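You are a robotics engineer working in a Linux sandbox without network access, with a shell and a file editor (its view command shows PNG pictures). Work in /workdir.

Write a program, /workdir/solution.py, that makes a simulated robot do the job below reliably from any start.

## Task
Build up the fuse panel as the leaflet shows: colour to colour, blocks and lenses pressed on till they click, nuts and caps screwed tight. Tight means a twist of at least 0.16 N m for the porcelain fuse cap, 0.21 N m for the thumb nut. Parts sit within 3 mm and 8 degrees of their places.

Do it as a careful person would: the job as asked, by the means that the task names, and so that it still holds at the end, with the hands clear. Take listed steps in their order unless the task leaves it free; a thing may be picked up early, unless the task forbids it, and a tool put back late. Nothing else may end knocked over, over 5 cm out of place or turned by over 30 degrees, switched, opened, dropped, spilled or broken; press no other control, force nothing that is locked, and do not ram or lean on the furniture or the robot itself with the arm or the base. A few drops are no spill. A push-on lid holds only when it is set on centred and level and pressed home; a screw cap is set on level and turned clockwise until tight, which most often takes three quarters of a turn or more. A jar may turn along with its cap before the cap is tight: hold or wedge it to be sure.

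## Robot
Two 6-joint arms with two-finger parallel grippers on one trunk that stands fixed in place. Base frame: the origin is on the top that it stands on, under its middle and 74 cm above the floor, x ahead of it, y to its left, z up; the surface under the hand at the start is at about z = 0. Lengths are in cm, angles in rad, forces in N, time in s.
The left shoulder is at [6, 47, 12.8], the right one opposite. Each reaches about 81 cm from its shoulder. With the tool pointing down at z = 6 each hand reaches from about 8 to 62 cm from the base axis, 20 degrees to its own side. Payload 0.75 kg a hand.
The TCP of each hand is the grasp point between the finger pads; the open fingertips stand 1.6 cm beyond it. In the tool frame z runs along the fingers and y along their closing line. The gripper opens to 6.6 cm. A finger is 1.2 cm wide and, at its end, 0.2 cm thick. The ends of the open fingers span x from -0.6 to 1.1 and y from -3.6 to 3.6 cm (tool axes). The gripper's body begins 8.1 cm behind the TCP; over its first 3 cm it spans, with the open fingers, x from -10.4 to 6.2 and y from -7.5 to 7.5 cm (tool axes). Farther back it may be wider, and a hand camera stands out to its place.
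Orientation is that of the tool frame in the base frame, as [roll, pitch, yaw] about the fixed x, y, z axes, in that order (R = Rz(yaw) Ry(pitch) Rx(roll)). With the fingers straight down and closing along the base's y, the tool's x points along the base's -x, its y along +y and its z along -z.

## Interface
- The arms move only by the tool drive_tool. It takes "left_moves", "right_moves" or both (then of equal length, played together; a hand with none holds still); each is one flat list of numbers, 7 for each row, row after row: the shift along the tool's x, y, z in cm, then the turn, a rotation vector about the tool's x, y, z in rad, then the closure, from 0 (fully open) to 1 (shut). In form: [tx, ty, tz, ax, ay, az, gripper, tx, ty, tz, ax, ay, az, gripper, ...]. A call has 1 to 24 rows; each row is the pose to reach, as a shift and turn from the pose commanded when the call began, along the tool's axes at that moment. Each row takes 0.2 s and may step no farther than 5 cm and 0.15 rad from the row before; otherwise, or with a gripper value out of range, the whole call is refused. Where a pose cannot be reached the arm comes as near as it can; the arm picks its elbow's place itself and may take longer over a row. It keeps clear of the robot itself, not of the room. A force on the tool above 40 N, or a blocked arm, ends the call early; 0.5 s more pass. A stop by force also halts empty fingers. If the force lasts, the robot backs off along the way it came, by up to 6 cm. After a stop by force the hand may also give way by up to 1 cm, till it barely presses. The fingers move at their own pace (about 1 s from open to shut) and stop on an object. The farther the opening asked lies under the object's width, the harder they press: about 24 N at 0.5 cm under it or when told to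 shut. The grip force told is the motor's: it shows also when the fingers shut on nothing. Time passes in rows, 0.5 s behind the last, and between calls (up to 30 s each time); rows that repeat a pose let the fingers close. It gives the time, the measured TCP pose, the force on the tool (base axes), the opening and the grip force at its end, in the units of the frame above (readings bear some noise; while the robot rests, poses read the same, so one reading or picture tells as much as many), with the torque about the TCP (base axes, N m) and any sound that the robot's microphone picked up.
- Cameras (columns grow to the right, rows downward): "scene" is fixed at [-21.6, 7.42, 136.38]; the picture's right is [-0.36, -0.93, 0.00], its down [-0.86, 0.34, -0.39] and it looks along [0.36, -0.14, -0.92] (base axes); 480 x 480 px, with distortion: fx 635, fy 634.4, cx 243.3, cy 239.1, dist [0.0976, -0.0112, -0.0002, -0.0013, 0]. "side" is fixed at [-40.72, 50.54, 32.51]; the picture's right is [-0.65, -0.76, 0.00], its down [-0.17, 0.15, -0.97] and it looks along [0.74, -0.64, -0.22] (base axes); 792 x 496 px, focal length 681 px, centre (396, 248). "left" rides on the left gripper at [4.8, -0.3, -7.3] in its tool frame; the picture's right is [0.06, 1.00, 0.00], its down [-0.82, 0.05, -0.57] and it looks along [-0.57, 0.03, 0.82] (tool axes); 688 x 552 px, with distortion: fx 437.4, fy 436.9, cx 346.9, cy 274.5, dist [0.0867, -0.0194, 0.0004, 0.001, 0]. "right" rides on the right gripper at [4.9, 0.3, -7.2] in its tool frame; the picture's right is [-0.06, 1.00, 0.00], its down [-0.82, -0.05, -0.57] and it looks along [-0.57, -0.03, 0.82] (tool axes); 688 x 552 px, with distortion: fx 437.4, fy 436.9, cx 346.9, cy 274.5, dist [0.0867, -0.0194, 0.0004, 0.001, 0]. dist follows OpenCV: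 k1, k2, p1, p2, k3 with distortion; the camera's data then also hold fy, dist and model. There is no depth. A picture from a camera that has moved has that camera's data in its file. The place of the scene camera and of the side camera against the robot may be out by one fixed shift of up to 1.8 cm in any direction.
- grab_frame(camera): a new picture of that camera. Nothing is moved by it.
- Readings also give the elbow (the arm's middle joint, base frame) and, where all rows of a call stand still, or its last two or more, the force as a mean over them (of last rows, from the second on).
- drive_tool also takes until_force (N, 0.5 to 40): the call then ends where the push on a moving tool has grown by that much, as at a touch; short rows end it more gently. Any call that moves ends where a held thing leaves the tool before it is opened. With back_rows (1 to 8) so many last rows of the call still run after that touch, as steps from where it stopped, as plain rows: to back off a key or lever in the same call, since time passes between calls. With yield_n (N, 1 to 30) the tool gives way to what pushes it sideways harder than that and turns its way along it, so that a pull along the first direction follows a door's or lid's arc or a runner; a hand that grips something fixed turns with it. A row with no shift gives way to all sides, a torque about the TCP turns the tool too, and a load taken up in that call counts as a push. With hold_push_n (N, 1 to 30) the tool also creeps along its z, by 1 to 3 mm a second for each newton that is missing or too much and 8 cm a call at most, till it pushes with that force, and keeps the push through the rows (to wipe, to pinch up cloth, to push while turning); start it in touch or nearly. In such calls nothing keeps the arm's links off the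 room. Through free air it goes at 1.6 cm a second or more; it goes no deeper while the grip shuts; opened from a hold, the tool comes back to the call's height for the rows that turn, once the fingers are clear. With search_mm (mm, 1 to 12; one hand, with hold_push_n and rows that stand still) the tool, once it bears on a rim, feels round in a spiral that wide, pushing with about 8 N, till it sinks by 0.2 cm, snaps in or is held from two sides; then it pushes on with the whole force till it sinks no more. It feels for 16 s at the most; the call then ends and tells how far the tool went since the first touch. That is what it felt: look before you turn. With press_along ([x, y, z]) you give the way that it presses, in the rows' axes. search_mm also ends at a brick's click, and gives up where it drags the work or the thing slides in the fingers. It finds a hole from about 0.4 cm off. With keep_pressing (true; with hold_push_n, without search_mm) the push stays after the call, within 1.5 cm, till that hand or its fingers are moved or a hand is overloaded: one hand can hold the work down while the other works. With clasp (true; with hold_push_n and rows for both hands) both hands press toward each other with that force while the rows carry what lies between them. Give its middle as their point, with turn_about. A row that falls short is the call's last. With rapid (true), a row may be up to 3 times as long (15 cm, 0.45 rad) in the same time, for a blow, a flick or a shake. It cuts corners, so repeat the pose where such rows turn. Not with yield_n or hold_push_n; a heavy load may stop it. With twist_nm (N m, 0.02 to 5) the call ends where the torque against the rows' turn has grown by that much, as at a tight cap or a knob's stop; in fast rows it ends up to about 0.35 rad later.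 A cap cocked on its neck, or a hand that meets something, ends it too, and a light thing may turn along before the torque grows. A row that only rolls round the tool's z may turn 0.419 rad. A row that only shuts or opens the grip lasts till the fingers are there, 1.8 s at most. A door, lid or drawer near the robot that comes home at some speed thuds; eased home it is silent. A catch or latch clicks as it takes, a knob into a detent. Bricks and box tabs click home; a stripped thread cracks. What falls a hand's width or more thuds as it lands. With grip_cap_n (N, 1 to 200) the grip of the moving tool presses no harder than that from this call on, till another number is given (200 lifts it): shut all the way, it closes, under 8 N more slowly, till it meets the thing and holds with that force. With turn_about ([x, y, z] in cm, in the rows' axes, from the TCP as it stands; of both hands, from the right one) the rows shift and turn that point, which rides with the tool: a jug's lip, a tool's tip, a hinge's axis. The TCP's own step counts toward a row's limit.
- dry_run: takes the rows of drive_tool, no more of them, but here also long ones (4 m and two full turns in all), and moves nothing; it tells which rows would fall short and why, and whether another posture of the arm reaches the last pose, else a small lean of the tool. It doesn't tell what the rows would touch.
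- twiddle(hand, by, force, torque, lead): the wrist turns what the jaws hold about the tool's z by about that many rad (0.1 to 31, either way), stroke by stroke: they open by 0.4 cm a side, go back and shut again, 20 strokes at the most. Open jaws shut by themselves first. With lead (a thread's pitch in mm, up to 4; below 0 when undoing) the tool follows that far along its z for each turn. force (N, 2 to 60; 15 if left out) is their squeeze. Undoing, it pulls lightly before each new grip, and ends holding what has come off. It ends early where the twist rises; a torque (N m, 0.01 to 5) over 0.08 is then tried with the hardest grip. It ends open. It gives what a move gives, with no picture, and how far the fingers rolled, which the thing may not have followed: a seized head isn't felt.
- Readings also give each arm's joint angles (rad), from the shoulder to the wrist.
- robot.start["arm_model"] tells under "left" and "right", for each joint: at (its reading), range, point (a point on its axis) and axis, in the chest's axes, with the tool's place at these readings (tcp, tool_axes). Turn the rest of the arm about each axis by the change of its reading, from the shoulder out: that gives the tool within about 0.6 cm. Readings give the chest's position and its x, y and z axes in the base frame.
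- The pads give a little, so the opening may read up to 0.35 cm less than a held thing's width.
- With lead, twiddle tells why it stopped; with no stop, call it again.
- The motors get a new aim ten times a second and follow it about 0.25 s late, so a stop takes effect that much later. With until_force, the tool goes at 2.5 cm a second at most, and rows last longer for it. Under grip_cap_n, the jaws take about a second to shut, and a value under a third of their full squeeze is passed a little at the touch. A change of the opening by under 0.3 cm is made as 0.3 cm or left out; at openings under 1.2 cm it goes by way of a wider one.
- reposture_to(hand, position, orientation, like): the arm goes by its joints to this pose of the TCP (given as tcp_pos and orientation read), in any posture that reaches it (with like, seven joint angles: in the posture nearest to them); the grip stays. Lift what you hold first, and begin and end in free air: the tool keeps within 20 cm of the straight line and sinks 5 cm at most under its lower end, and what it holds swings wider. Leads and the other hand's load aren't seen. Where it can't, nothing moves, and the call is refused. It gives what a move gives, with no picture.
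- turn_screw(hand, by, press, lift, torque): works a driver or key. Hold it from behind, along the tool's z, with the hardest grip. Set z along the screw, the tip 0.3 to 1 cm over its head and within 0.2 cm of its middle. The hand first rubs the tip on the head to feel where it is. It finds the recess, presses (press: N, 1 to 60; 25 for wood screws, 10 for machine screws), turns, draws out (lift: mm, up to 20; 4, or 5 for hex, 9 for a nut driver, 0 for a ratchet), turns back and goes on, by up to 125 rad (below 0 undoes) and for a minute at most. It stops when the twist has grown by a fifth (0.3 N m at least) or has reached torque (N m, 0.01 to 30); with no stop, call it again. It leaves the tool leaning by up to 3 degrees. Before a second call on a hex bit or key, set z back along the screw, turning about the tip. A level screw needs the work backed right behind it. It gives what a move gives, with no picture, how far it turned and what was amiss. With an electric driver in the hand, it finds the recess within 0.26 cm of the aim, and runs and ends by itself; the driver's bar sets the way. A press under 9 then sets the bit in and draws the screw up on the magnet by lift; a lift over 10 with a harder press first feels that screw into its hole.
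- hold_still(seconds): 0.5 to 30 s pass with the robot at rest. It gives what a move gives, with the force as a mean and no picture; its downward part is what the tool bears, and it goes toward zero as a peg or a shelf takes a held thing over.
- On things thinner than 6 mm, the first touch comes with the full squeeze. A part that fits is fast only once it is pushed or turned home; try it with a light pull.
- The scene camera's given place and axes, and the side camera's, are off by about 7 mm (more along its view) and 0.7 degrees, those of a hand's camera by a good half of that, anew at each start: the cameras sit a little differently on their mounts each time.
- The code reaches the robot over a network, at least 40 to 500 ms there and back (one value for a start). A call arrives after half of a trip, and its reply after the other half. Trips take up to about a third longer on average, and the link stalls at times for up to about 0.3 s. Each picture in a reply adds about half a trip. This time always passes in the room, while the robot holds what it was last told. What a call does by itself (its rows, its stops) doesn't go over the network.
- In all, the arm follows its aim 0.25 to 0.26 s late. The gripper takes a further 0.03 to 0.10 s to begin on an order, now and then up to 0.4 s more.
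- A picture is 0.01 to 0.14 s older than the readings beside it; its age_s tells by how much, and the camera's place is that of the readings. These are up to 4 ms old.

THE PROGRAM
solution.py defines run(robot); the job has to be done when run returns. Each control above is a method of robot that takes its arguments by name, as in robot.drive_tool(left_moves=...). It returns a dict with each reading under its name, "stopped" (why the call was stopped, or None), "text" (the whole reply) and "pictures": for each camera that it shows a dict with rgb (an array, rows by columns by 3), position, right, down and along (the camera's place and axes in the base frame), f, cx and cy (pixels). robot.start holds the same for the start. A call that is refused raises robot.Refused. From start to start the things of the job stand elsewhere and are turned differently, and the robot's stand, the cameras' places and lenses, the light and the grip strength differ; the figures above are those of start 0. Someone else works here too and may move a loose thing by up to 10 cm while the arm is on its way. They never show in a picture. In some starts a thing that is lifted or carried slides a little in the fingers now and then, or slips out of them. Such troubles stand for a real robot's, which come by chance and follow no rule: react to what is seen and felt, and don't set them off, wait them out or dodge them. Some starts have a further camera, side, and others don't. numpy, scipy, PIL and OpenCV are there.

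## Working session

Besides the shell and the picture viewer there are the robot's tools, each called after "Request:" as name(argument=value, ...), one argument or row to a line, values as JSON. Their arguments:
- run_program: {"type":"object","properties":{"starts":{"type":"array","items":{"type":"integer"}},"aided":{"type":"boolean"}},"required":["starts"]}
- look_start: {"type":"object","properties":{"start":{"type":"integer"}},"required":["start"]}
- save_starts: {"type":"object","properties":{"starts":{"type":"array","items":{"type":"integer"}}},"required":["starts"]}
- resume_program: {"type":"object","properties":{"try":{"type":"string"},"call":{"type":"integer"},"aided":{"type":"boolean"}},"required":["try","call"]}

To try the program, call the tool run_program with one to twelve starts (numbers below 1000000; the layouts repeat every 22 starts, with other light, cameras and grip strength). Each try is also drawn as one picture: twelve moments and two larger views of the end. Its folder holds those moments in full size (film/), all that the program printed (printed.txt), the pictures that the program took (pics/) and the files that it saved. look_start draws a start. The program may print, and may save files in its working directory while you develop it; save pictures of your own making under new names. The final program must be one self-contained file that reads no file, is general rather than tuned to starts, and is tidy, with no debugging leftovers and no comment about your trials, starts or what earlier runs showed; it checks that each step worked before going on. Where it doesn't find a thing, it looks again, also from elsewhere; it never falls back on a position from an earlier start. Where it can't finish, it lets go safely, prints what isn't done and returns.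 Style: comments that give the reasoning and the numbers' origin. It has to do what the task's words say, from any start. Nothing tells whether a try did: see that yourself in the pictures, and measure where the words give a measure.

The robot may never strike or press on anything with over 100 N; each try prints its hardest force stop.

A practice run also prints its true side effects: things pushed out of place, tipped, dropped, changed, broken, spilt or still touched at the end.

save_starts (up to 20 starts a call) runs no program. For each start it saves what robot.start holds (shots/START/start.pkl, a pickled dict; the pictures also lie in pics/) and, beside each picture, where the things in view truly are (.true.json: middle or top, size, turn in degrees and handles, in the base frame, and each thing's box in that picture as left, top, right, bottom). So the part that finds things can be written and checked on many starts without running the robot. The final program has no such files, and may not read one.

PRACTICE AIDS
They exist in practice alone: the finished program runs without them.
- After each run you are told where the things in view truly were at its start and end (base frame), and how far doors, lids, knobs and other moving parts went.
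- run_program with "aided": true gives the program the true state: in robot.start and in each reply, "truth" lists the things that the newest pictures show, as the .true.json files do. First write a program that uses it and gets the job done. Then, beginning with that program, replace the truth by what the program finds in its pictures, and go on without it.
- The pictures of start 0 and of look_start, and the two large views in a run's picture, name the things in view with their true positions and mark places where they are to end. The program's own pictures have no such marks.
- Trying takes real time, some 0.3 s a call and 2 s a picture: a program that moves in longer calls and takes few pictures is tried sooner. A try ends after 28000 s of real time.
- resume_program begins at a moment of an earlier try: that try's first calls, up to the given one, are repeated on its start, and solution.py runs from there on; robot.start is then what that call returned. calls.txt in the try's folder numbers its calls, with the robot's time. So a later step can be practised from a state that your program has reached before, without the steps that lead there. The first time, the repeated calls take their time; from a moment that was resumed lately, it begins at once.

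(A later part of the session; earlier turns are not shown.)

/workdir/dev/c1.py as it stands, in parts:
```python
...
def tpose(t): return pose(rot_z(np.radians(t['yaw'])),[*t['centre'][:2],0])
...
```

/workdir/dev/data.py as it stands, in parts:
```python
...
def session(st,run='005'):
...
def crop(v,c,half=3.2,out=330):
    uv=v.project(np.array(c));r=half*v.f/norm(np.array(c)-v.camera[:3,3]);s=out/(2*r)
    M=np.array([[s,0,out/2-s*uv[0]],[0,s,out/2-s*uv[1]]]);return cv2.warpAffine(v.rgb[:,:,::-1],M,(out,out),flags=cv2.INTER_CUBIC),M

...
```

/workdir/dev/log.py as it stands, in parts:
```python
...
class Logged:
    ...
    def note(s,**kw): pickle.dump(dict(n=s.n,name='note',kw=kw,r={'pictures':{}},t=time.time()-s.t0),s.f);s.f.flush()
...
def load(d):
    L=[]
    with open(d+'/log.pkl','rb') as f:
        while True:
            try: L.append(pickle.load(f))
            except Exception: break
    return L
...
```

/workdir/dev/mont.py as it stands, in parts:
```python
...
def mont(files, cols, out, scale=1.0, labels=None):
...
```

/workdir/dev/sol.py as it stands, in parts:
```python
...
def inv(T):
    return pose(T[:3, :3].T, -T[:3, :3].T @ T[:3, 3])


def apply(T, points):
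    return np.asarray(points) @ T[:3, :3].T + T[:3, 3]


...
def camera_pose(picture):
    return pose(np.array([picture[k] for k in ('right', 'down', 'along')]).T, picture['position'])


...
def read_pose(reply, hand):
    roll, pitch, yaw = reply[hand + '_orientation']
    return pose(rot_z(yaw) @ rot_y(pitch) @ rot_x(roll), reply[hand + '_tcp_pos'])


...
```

```bash
cd /workdir; cat dev/build.py dev/log.py dev/exp2.py dev/data.py dev/c8.py dev/mont.py
```

```text
import sys,glob,os
os.chdir('/workdir')
core=''.join(open(f).read() for f in sorted(glob.glob('src/s*.py')))
open('dev/sol.py','w').write(core)
if len(sys.argv)>1:
    extra=''.join('\n\n'+open('dev/'+f).read() for f in sys.argv[1:] if f!='final')
    open('solution.py','w').write(core+extra)
import pickle,time,cv2
class Logged:
    def __init__(s,robot):
        s.r=robot;s.Refused=robot.Refused;s.start=robot.start;s.n=0;s.f=open('log.pkl','wb');s.t0=time.time()
        s.dump('start',{},robot.start)
    def dump(s,name,kw,r):
        d={k:v for k,v in r.items() if k!='pictures'};d['pictures']={}
        for c,p in r.get('pictures',{}).items():
            d['pictures'][c]={k:v for k,v in p.items() if k!='rgb'}
            d['pictures'][c]['jpg']=cv2.imencode('.jpg',p['rgb'][:,:,::-1],[cv2.IMWRITE_JPEG_QUALITY,98,cv2.IMWRITE_JPEG_SAMPLING_FACTOR,cv2.IMWRITE_JPEG_SAMPLING_FACTOR_444])[1].tobytes()
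        pickle.dump(dict(n=s.n,name=name,kw=kw,r=d,t=time.time()-s.t0),s.f);s.f.flush()
    def note(s,**kw): pickle.dump(dict(n=s.n,name='note',kw=kw,r={'pictures':{}},t=time.time()-s.t0),s.f);s.f.flush()
    def __getattr__(s,name):
        def call(**kw):
            r=getattr(s.r,name)(**kw);s.n+=1;s.dump(name,kw,r);return r
        return call
def load(d):
    L=[]
    with open(d+'/log.pkl','rb') as f:
        while True:
            try: L.append(pickle.load(f))
            except Exception: break
    return L
def rgb(p):
    import numpy as np
    return cv2.imdecode(np.frombuffer(p['jpg'],np.uint8),1)[:,:,::-1].copy()
def hand(heading,tilt=0.,lean=0.): return rot_z(heading)@rot_y(-tilt)@rot_x(lean)@DOWN
def look_pose(arm,aim,dist,heading,tilt=0.,lean=0.,a=.42):
    R=hand(heading,tilt,lean)
    return pose(R,np.array(aim)-dist*R@[-np.sin(a),0,np.cos(a)]-R@arm.mount[:3,3])
def safe(arm,T,zmin):
    p=T[:3,3];w=p-20*T[:3,2]
    return arm.solve(T) is not None and p[2]>=zmin and p[0]<(43 if p[2]>20 else 38 if -42<p[1]<12 else 52) and min(norm(p[:2]),norm(w[:2]),norm((p-9*T[:3,2])[:2]))>17 and norm((p-arm.shoulder)[:2])>22 and p[1]<30
def go(arm,T,lift=0):
    path=[];t=arm.tool;q=arm.posture;end=arm.solve(T)
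    def up(T):
        for z in (lift,lift-3):
            if T[2,3]<z:
                l=arm.line(T,shift(z=z-T[2,3])@T)
                if l: return l
        return []
    path=up(t);down=up(T)[::-1]+[end]
    a=path[-1] if path else q
    mid=list(np.linspace(a,down[0],12)[1:-1])
    if min(norm(forward(arm.shoulder,m)[:2,3]) for m in mid)<15:
        v=arm.solve(pose(DOWN,[24,arm.shoulder[1]*.35,22]));mid=list(np.linspace(a,v,8)[1:])+list(np.linspace(v,down[0],8)[1:-1])
    r=arm.follow(path+mid+down)
    if r['stopped'] or 'out of reach' in r['text']: print('!!',r['text'][:300])
    return r
def run(robot):
    robot=Logged(robot);s=robot.start
    L,R=Arm(robot,'left'),Arm(robot,'right')
    truth={}
    def learn(ts):
        for t in ts or []: truth[(t['name'],round(t['centre'][0]/3),round(t['centre'][1]/3))]=t
    learn(s['truth'])
    pn=[t for t in s['truth'] if t['name']=='fuse panel'][0];P=pose(rot_z(np.radians(pn['yaw'])),[*pn['centre'][:2],0])
    rng=np.random.default_rng(int(abs(P[0,3]*P[1,3])*10))
    def park(a): go(a,pose(hand(-np.sign(a.shoulder[1])*.3),[32,a.shoulder[1]*.88,28]),20)
    def see(a,**kw):
        robot.note(**kw);r=robot.grab_frame(camera=a.hand);learn(r.get('truth'));return View(a,r['pictures'][a.hand])
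    park(L);m=bare_panel()
    for a in(R,L):
        views=[];S=[]
        aims=[(46,-48),(26,-52),(26,-34),(47,-30),(46,-12),(27,-16),(10,-31),(9,-14),(16,1),(33,3)] if a is R else [(52,24),(52,6),(36,-6),(36,10),(36,26),(20,24),(20,8),(18,-8),(6,14),(6,28)]
        for i,aim in enumerate(aims):
            want=np.arctan2(*(np.array(aim)-a.shoulder[:2])[::-1])+.5*(-1)**i
            for d in sorted(np.arange(-3,3.1,.25),key=abs):
                T=look_pose(a,[*aim,0],34,want+d)
                if safe(a,T,20): break
            else: print('no view',aim);continue
            go(a,T,20);views.append(see(a,kind='survey'))
        k=0;c=P[:3,3]
        for n in range(3000):
            if k>=12: break
            want=np.arctan2(*(c-a.shoulder)[1::-1])
            if a is R: T=look_pose(a,c+[*rng.uniform(-3,3,2),2],rng.uniform(19,28),want+(k-5.5)*.42+rng.normal()*(.1+n*.002),*rng.uniform(-.4,.4,2))
            else: T=look_pose(a,c+[*rng.uniform(-3,3,2),2],rng.uniform(22,40),want+(k-5.5)*.25+rng.normal()*(.2+n*.002),rng.uniform(-.2,.6),rng.uniform(-.5,.5),rng.uniform(.3,.7))
            if not safe(a,T,12): continue
            go(a,T,14);v=see(a,kind='calib');k+=1
            f=fit(v,m,P,[3,3,3,.1,.1,.1],start=scan(v,m,P,np.array([3.5,3.5,0,0,0,.12])))
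            print(a.hand,'q %.2f'%f.quality,f.count,end='; ')
            if f.quality>.6 and f.count>100: S.append((v,v.camera,f))
        fg=a.find_fingers(views)
        P2=a.calibrate(fg,S,P,[.05,.05,.02,.001,.001,.01] if a is R else [.01]*3+[.001]*3)
        if a is R: P=P2
        print('\n',a.hand,len(S),'fing %.2f'%fg.quality,np.degrees(a.offset).round(2),a.mount[:3,3].round(2),a.scatter.std().round(2),a.scatter[:3].round(1))
        robot.note(kind='calibration',hand=a.hand,offset=a.offset,flex=a.flex,mount=a.mount,P=P)
        del views,S
        if a is R:
            for i in range(6):
                T=pose(hand(yaw_of(P)+np.pi/2 if abs(wrap(yaw_of(P)+np.pi/2-1))<1.6 else yaw_of(P)-np.pi/2),apply(P,[rng.uniform(-10,10),rng.uniform(-4,4),9.]))
                if not safe(a,T,8): continue
                go(a,T,13);e=[]
                for j in range(4):
                    e.append((difference(T,a.tool)[[0,1,2,5]]*[10,10,10,57]).round(1));a.settle(T,tries=1)
                see(a,kind='settled',T=T)
                print('settle',*e)
        done={}
        for t in list(truth.values()):
            nm=t['name'];c=np.array(t['centre'])
            if t['size'][0]>10 or (('ring' in nm or 'cartridge' in nm or 'cap' in nm)!=(a is L)): continue
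            key=nm if 'block' in nm else nm.split()[-1]
            if done.get(key,0)>=2: continue
            k=0;h0=rng.uniform(0,6.3)
            for n in range(400):
                if k>=3: break
                T=look_pose(a,c,rng.uniform(14,17)+2*k,h0+k*2+rng.normal()*n*.02,(0,.35,.6)[k],0,(.33,.5,.6)[k])
                if not safe(a,T,7.5): continue
                go(a,T,14);see(a,kind='close',part=t);k+=1
            done[key]=done.get(key,0)+(k>0)
        park(a)
    robot.note(kind='truth',truth=list(truth.values()))
from c1 import *
def session(st,run='005'):
    L,A,V=replay(f'../runs/{run}_start{st}');P=None;truth=None
    for e in L:
        k=e['kw']
        if e['name']=='note' and k.get('kind')=='calibration':
            a=A[k['hand']];a.offset,a.flex,a.mount,a.calibrated=k['offset'],k['flex'],k['mount'],True;P=k['P']
        if e['name']=='note' and k.get('kind')=='truth': truth=k['truth']
    for a in A.values(): a.gain=white_balance([v for v in V if v.arm is a and v.note.get('kind')=='survey'])
    for v in V: v.refresh()
    return A,V,P,truth
def crop(v,c,half=3.2,out=330):
    uv=v.project(np.array(c));r=half*v.f/norm(np.array(c)-v.camera[:3,3]);s=out/(2*r)
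    M=np.array([[s,0,out/2-s*uv[0]],[0,s,out/2-s*uv[1]]]);return cv2.warpAffine(v.rgb[:,:,::-1],M,(out,out),flags=cv2.INTER_CUBIC),M

PAL={'table':(110,150,110),'white':(255,255,255),'brass':(40,170,220),'red':(0,0,255),'green':(0,255,0),'blue':(255,60,0),'orange':(0,110,255),'black':(0,0,0),'glare':(255,0,255),'any':(90,70,70)}
def classimg(v):
    pal=np.zeros((len(COLOURS),3),np.uint8)
    for k,c in PAL.items(): pal[COLOUR_INDEX[k]]=c
    return pal[v.classes]
def overlay(v,model,T,c=None,half=3,out=270,camera=None,**kw):
    im,M=crop(v,T[:3,3] if c is None else c,half,out);l=outline(v,model,inv(v.camera if camera is None else camera)@T,spacing=4,**kw)
    if l:
        for p in l.uv@M[:,:2].T+M[:,2]: cv2.circle(im,tuple(np.round(p*16).astype(int)),14,(255,0,255),-1,cv2.LINE_AA,4)
    return im
from data import *
import sys
ims=[];lab=[]
for st in map(int,sys.argv[1:]):
    A,V,P,T=session(st);t0=time.time();D=[]
    for v in V:
        if v.note.get('kind')!='survey': continue
        here=[]
        for c in SEEDS:
            for m in patches(v,c,3 if c=='white' else .4):
                if not on_open_table(v,m): continue
                if any(cv2.pointPolygonTest(cv2.convexHull(v.project(p.points).astype(np.float32)),tuple(m),False)>0 for p in here if p.score>.7): continue
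                p=identify(v,c,m)
                if p and p.score>.4: here.append(p);p.view=v
        D+=here
    print('start',st,'t %.1f'%(time.time()-t0),len(D))
    used=set()
    for t in T:
        if t['size'][0]>10: continue
        c=np.array(t['centre']);ds=[p for p in D if norm(apply(p.pose,[0,0,KINDS[p.kind].height/2])[:2]-c[:2])<2.2];used|=set(map(id,ds))
        ok=lambda p:p.kind==t['name'].split()[-1] and p.upright==(t['tilt']<45)
        print('  %-22s'%t['name'],c[:2],' '.join(('%.2f'%p.score if ok(p) else '[%s %s %.2f]'%(p.kind,'up' if p.upright else 'ly',p.score)) for p in ds))
        for p in ds:
            if not ok(p) and p.score>.55: ims.append(overlay(p.view,p.model,p.pose,p.waist,4,200));lab.append('%s %.2f'%(p.kind,p.score))
    for p in D:
        if id(p) not in used and p.score>.55 and not(p.kind=='cap' and p.score>.8): print('  extra',p,p.waist.round(1),'%.2f'%p.score);ims.append(overlay(p.view,p.model,p.pose,p.waist,4,200));lab.append('%s %.2f'%(p.kind,p.score))
if ims: mont(ims[:48],8,'../v/m1.png',labels=lab[:48])
import cv2, numpy as np, sys
def mont(files, cols, out, scale=1.0, labels=None):
    ims=[cv2.imread(f) if isinstance(f,str) else f for f in files]
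    h=max(i.shape[0] for i in ims); w=max(i.shape[1] for i in ims)
    rows=(len(ims)+cols-1)//cols
    M=np.zeros((rows*h,cols*w,3),np.uint8)
    for k,i in enumerate(ims):
        i=i.copy()
        if labels: cv2.putText(i,str(labels[k]),(4,18),0,0.6,(0,255,255),2)
        M[k//cols*h:k//cols*h+i.shape[0],k%cols*w:k%cols*w+i.shape[1]]=i
    if scale!=1: M=cv2.resize(M,None,fx=scale,fy=scale,interpolation=cv2.INTER_AREA if scale<1 else cv2.INTER_CUBIC)
    cv2.imwrite(out,M)
```

View /workdir/start0/pics/000_scene.png

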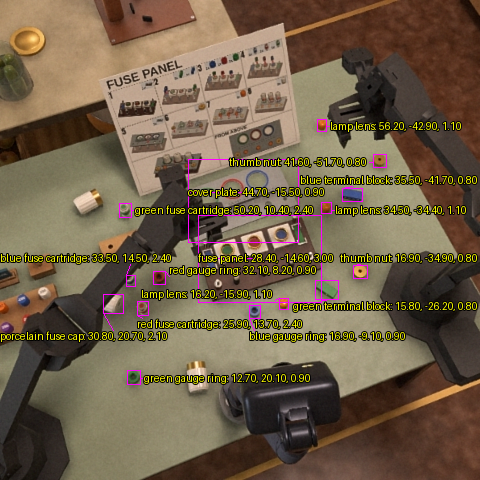

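View /workdir/start0/pics/000_side.png

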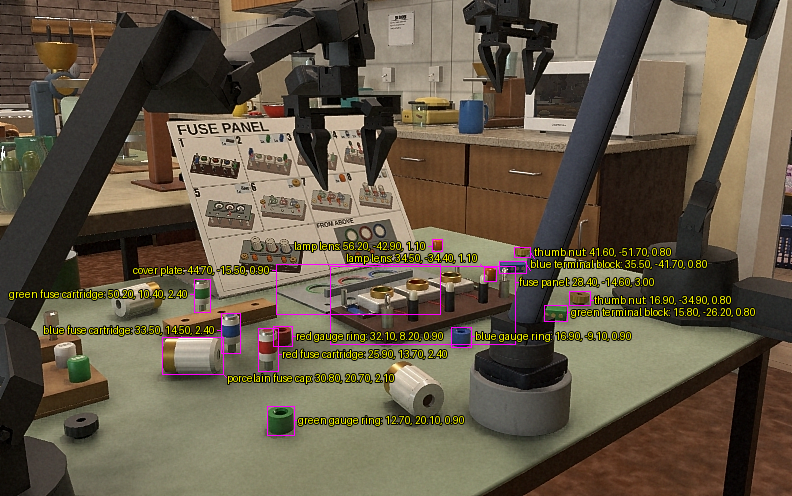

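```bash
cd /workdir; cat dev/c1.py; ls shots | head -50; ls shots/0 shots/0/pics; python3 -c "
import json
d=json.load(open('shots/0/pics/'+[f for f in __import__('os').listdir('shots/0/pics') if 'scene' in f and 'true' in f][0]))
for t in (d if isinstance(d,list) else d.get('things',d)): print(t)
"; cat runs/005_start0/printed.txt | head -40
```

```text
from sol import *; from log import load,rgb; from mont import mont
import time
np.set_printoptions(precision=2,suppress=True,linewidth=190)
class Fake:
    def __init__(s,L):
        s.start=L[0]['r']
def replay(d):
    L=load(d);R=Fake(L);A={h:Arm(R,h) for h in('left','right')};V=[];note={}
    for e in L[1:]:
        if 'left_width' in e['r']:
            for a in A.values(): a.take(e['r'])
        if e['name']=='note': note=e['kw']
        if e['name']=='grab_frame' and e['kw']['camera'] in A:
            h=e['kw']['camera'];c=dict(e['r']['pictures'][h]);c['rgb']=rgb(c);v=View(A[h],c);v.n=e['n'];v.note=note;v.truth=e['r'].get('truth');V.append(v)
    return L,A,V
def tpose(t): return pose(rot_z(np.radians(t['yaw'])),[*t['centre'][:2],0])
if __name__=='__main__':
  for st in range(4):
    L,A,V=replay(f'../runs/004_start{st}');a=A['right'];V=[v for v in V if v.arm is a][:46]
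    TP=tpose([t for t in L[0]['r']['truth'] if t['name']=='fuse panel'][0]);m=bare_panel();t0=time.time()
    S=[]
    for v in V:
        f=fit(v,m,TP,[3,3,3,.1,.1,.1],start=scan(v,m,TP))
        if f.quality>.6 and f.count>120: S.append((v,v.camera,f))
    t1=time.time()
    P=a.calibrate(V[:4],S[:10],TP,[2,2,.02,.001,.001,.1]);t2=time.time()
    print(st,len(S),'t',t1-t0,t2-t1,'off',np.degrees(a.offset),'flex',a.flex*1000,'mount',a.mount[:3,3],'panel',difference(P,TP),'sc',a.scatter.std())
    E=[]
    for v,c,f in S[10:]:
        v.refresh();g=fit(v,m,P,[3,3,3,.1,.1,.1]);E.append(np.r_[10*(g.pose@inv(P)@v.tool-v.tool)[:3,3],np.degrees(difference(g.pose,P)[3:])])
    print('   test',np.mean(E,0),np.std(E,0))
0
1
10
11
12
13
14
15
16
17
18
19
2
20
21
22
23
24
25
26
27
28
29
3
30
31
32
33
34
35
36
37
38
39
4
5
6
7
8
9
shots/0:
pics
start.pkl

shots/0/pics:
000_left.json
000_left.png
000_left.true.json
000_right.json
000_right.png
000_right.true.json
000_scene.json
000_scene.png
000_scene.true.json
000_side.json
000_side.png
000_side.true.json
{'name': 'fuse panel', 'centre': [28.4, -14.6, 3.0], 'size': [26.0, 13.6, 6.0], 'yaw': -94.0, 'tilt': 0, 'foot_top_z': [0.0, 6.0], 'box': [198, 215, 321, 302]}
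{'name': 'cover plate', 'centre': [44.7, -15.5, 0.9], 'size': [26.0, 13.6, 1.7], 'yaw': -89.0, 'tilt': 0, 'foot_top_z': [0.0, 1.7], 'box': [188, 159, 298, 242]}
{'name': 'green gauge ring', 'centre': [12.7, 20.1, 0.9], 'size': [2.5, 2.5, 1.8], 'yaw': 85.0, 'tilt': 0, 'foot_top_z': [0.0, 1.8], 'box': [127, 370, 140, 384]}
{'name': 'green fuse cartridge', 'centre': [50.2, 10.4, 2.4], 'size': [2.1, 2.1, 4.8], 'yaw': 116.0, 'tilt': 0, 'foot_top_z': [0.0, 4.8], 'box': [119, 203, 131, 217]}
{'name': 'red gauge ring', 'centre': [32.1, 8.2, 0.9], 'size': [2.5, 2.5, 1.8], 'yaw': 140.0, 'tilt': 0, 'foot_top_z': [0.0, 1.8], 'box': [153, 271, 165, 284]}
{'name': 'red fuse cartridge', 'centre': [25.9, 13.7, 2.4], 'size': [2.1, 2.1, 4.8], 'yaw': 26.0, 'tilt': 0, 'foot_top_z': [0.0, 4.8], 'box': [137, 301, 148, 315]}
{'name': 'blue gauge ring', 'centre': [16.9, -9.1, 0.9], 'size': [2.5, 2.5, 1.8], 'yaw': -59.0, 'tilt': 0, 'foot_top_z': [0.0, 1.8], 'box': [249, 305, 260, 318]}
{'name': 'blue fuse cartridge', 'centre': [33.5, 14.5, 2.4], 'size': [2.1, 2.1, 4.8], 'yaw': -45.0, 'tilt': 0, 'foot_top_z': [0.0, 4.8], 'box': [126, 275, 135, 286]}
{'name': 'blue terminal block', 'centre': [35.5, -41.7, 0.8], 'size': [1.5, 4.6, 2.1], 'yaw': -34.0, 'tilt': 90, 'foot_top_z': [0.0, 1.5], 'box': [342, 188, 362, 201]}
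{'name': 'green terminal block', 'centre': [15.8, -26.2, 0.8], 'size': [1.5, 4.6, 2.1], 'yaw': -56.0, 'tilt': 90, 'foot_top_z': [0.0, 1.5], 'box': [315, 280, 338, 299]}
{'name': 'thumb nut', 'centre': [41.6, -51.7, 0.8], 'size': [3.0, 3.0, 1.5], 'yaw': 23.0, 'tilt': 0, 'foot_top_z': [0.0, 1.5], 'box': [373, 154, 386, 167]}
{'name': 'thumb nut', 'centre': [16.9, -34.9, 0.8], 'size': [3.0, 3.0, 1.5], 'yaw': -18.0, 'tilt': 0, 'foot_top_z': [0.0, 1.5], 'box': [353, 265, 367, 278]}
{'name': 'lamp lens', 'centre': [16.2, -15.9, 1.1], 'size': [2.1, 2.1, 2.1], 'yaw': -72.0, 'tilt': 0, 'foot_top_z': [0.0, 2.1], 'box': [279, 298, 288, 309]}
{'name': 'lamp lens', 'centre': [34.5, -34.4, 1.1], 'size': [2.1, 2.1, 2.1], 'yaw': 15.0, 'tilt': 0, 'foot_top_z': [0.0, 2.1], 'box': [321, 202, 331, 213]}
{'name': 'lamp lens', 'centre': [56.2, -42.9, 1.1], 'size': [2.1, 2.1, 2.1], 'yaw': -95.0, 'tilt': 0, 'foot_top_z': [0.0, 2.1], 'box': [317, 119, 326, 131]}
{'name': 'porcelain fuse cap', 'centre': [30.8, 20.7, 2.1], 'size': [4.2, 4.2, 5.8], 'yaw': -132.0, 'tilt': 90, 'foot_top_z': [0.0, 4.2], 'box': [103, 294, 123, 313]}
right q 0.85 439; right q 0.84 581; right q 0.83 453; right q 0.80 353; right q 0.82 361; right q 0.79 463; right q 0.86 372; right q 0.83 280; right q 0.59 354; right q 0.83 404; right q 0.80 398; right q 0.81 415; 
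 right 11 fing 0.87 [ 0.36 -0.57  0.41  1.88 -2.75  3.84] [ 4.6   0.34 -7.86] 0.68 [-1.  -2.9 -0.1]
settle [ 0.3 -0.3 -1.1 -0.2] [ 0.4 -0.3  0.1 -0.2] [0.  1.3 0.1 0.3] [-0.7 -0.7  0.8 -0.3]
settle [ 0.6 -0.5  0.6  0.5] [0.3 1.3 3.  0. ] [ 0.4 -0.9  0.1 -0. ] [ 0.4 -0.4 -0.4  0. ]
settle [-3.2 -0.2 -2.2  0.1] [ 1.8 -2.   0.2  0.1] [ 1.9 -2.1  0.7 -0.1] [ 0.9  0.4  1.8 -0. ]
settle [-2.2 -1.5 -1.1  0.3] [ 0.6  0.   1.4 -0.2] [ 0.5  0.4  1.1 -0.2] [ 0.6  0.5  1.2 -0.2]
settle [ 2.2  2.6 -1.8 -0.1] [ 0.  -1.1  0.4  0.4] [-0.  -1.1  0.3  0.4] [ 0.4  0.5  0.3 -0.3]
settle [-1.1 -1.6  1.   0.4] [ 0.3 -0.   2.4 -0.1] [ 0.3 -0.   2.4 -0.1] [ 0.3 -0.   2.4 -0.1]
no view (52, 6)
no view (36, -6)
left q 0.78 232; left q 0.82 383; left q 0.83 451; left q 0.83 386; left q 0.86 311; left q 0.84 288; left q 0.84 384; left q 0.84 214; left q 0.85 239; left q 0.82 369; left q 0.82 245; left q 0.81 262; 
 left 12 fing 0.87 [ 0.53 -1.    0.5  -1.56  0.06  2.44] [ 4.93 -0.37 -7.22] 1.08 [-0.2  2.3  1. ]
```

```bash
cd /workdir/dev; ls ../runs/005_start0/ ../runs/005_start0/film | head -40; python3 -c "
import cv2,numpy as np,json,pickle,glob
from sol import *
from mont import mont
ims=[]
for st in range(40):
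    s=pickle.load(open(f'../shots/{st}/start.pkl','rb'))
    if 'side' not in s['pictures']: continue
    p=s['pictures']['side'];C=camera_pose(p)
    for h in ('left','right'):
        T=read_pose(s,h);c=apply(inv(C),apply(T,[-2,0,-8]));uv=c[:2]/c[2]*p['f']+[p['cx'],p['cy']]
        r=15*p['f']/c[2];k=400/(2*r);M=np.array([[k,0,200-k*uv[0]],[0,k,200-k*uv[1]]])
        if uv[1]<40 : continue
        im=cv2.warpAffine(p['rgb'][:,:,::-1].copy(),M,(400,400),flags=cv2.INTER_CUBIC)
        im=(255*(im/255.)**.55).astype(np.uint8)
        for q,col in (([0,0,0],(0,255,0)),([-10.4,0,-8.1],(0,0,255)),([-10.4,0,-11.1],(0,0,255)),([6.2,0,-8.1],(255,0,0)),([4.8,0,-7.3],(255,255,0)),([0,7.5,-8.1],(0,255,255)),([0,-7.5,-8.1],(0,255,255))):
            c=apply(inv(C),apply(T,q));u=(c[:2]/c[2]*p['f']+[p['cx'],p['cy']])@M[:,:2].T+M[:,2];cv2.circle(im,tuple(u.astype(int)),3,col,-1)
        ims.append(im)
print(len(ims));mont(ims[:8],4,'../v/m1.png')
"

```

```text
../runs/005_start0/:
calls.txt
film
film.png
log.pkl
pics
printed.txt
solution.py

../runs/005_start0/film:
00_0s.png
01_16s.png
02_35s.png
03_65s.png
04_83s.png
05_99s.png
06_117s.png
07_144s.png
08_177s.png
09_227s.png
10_272s.png
11_318s.png
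65
```

View /workdir/v/m1.png

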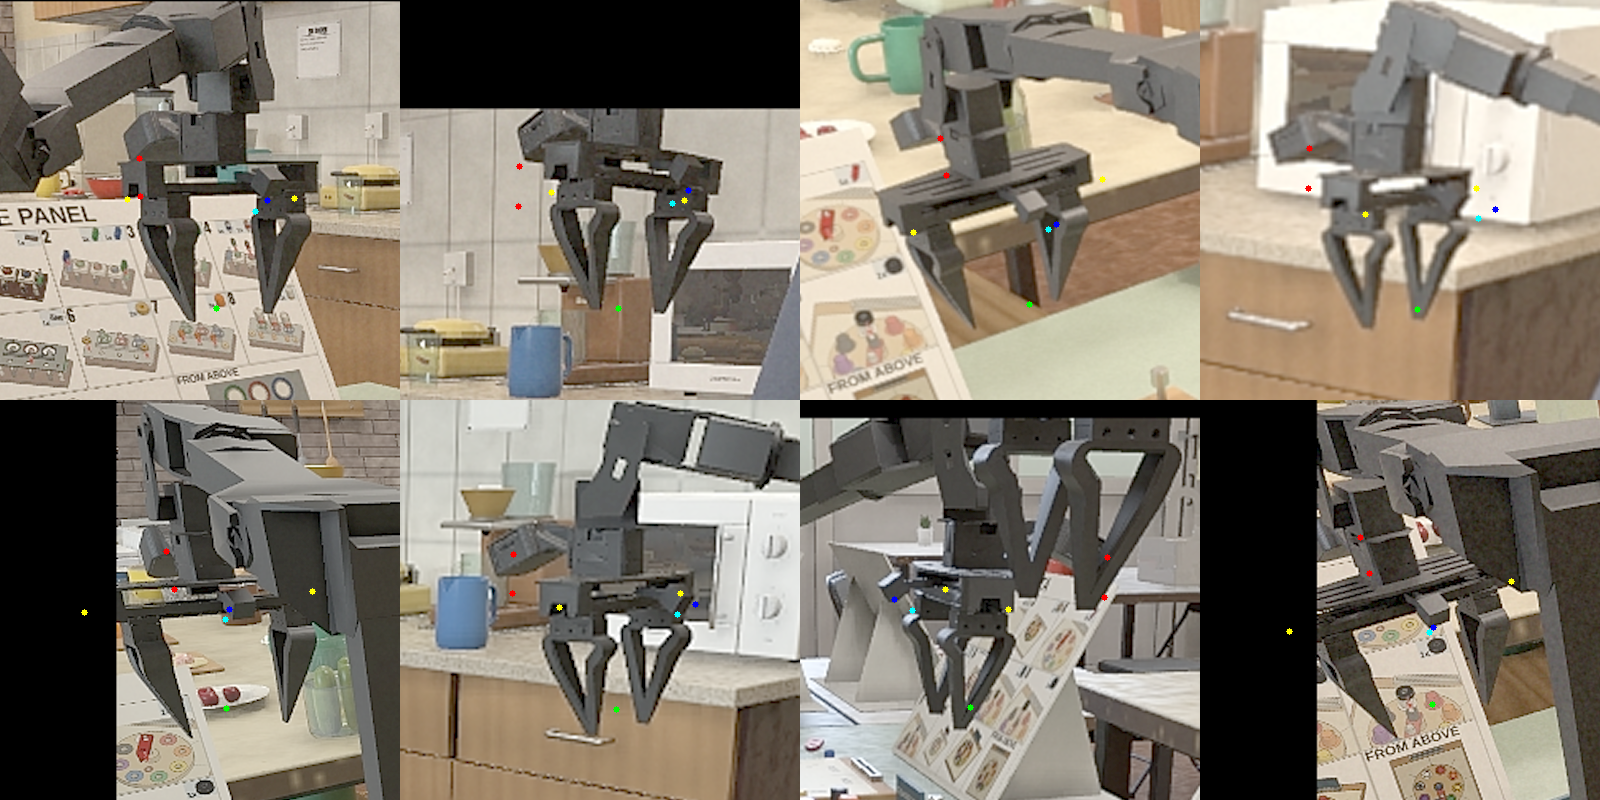

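```bash
cd /workdir/dev; python3 build.py; python3 -c "
from data import *
import pickle,json,glob
ims=[]
for st in (0,3):
    A,V,P,T=session(st)
    for v in V:
        if v.note.get('kind')=='close' and 'block' in v.note['part']['name']: ims.append(crop(v,v.note['part']['centre'],3.2,260)[0])
mont(ims[:12],6,'../v/m1.png')
ims=[]
for st in range(22):
    s=pickle.load(open(f'../shots/{st}/start.pkl','rb'));p=s['pictures']['scene'];C=camera_pose(p)
    d=json.load(open(f'../shots/{st}/pics/000_scene.true.json'));d=d if isinstance(d,list) else d['things']
    row=[]
    for nm in('fuse panel','cover plate'):
        t=[t for t in d if t['name']==nm]
        if not t: row.append(np.zeros((100,170,3),np.uint8));continue
        t=t[0];P=tpose(t);g=np.mgrid[-50:50,-85:85]/5.;pts=np.stack([g[1],-g[0],np.full(g[0].shape,2. if nm[0]=='f' else .3)],-1)
        c=apply(inv(C)@P,pts);uv=(c[...,:2]/c[...,2:]*p['f']+[p['cx'],p['cy']]).astype(np.float32)
        row.append(cv2.remap(p['rgb'][:,:,::-1].copy(),uv[...,0],uv[...,1],cv2.INTER_CUBIC))
    ims.append(np.vstack(row))
mont(ims,8,'../v/m2.png')
"

```

```text
(no output)
```

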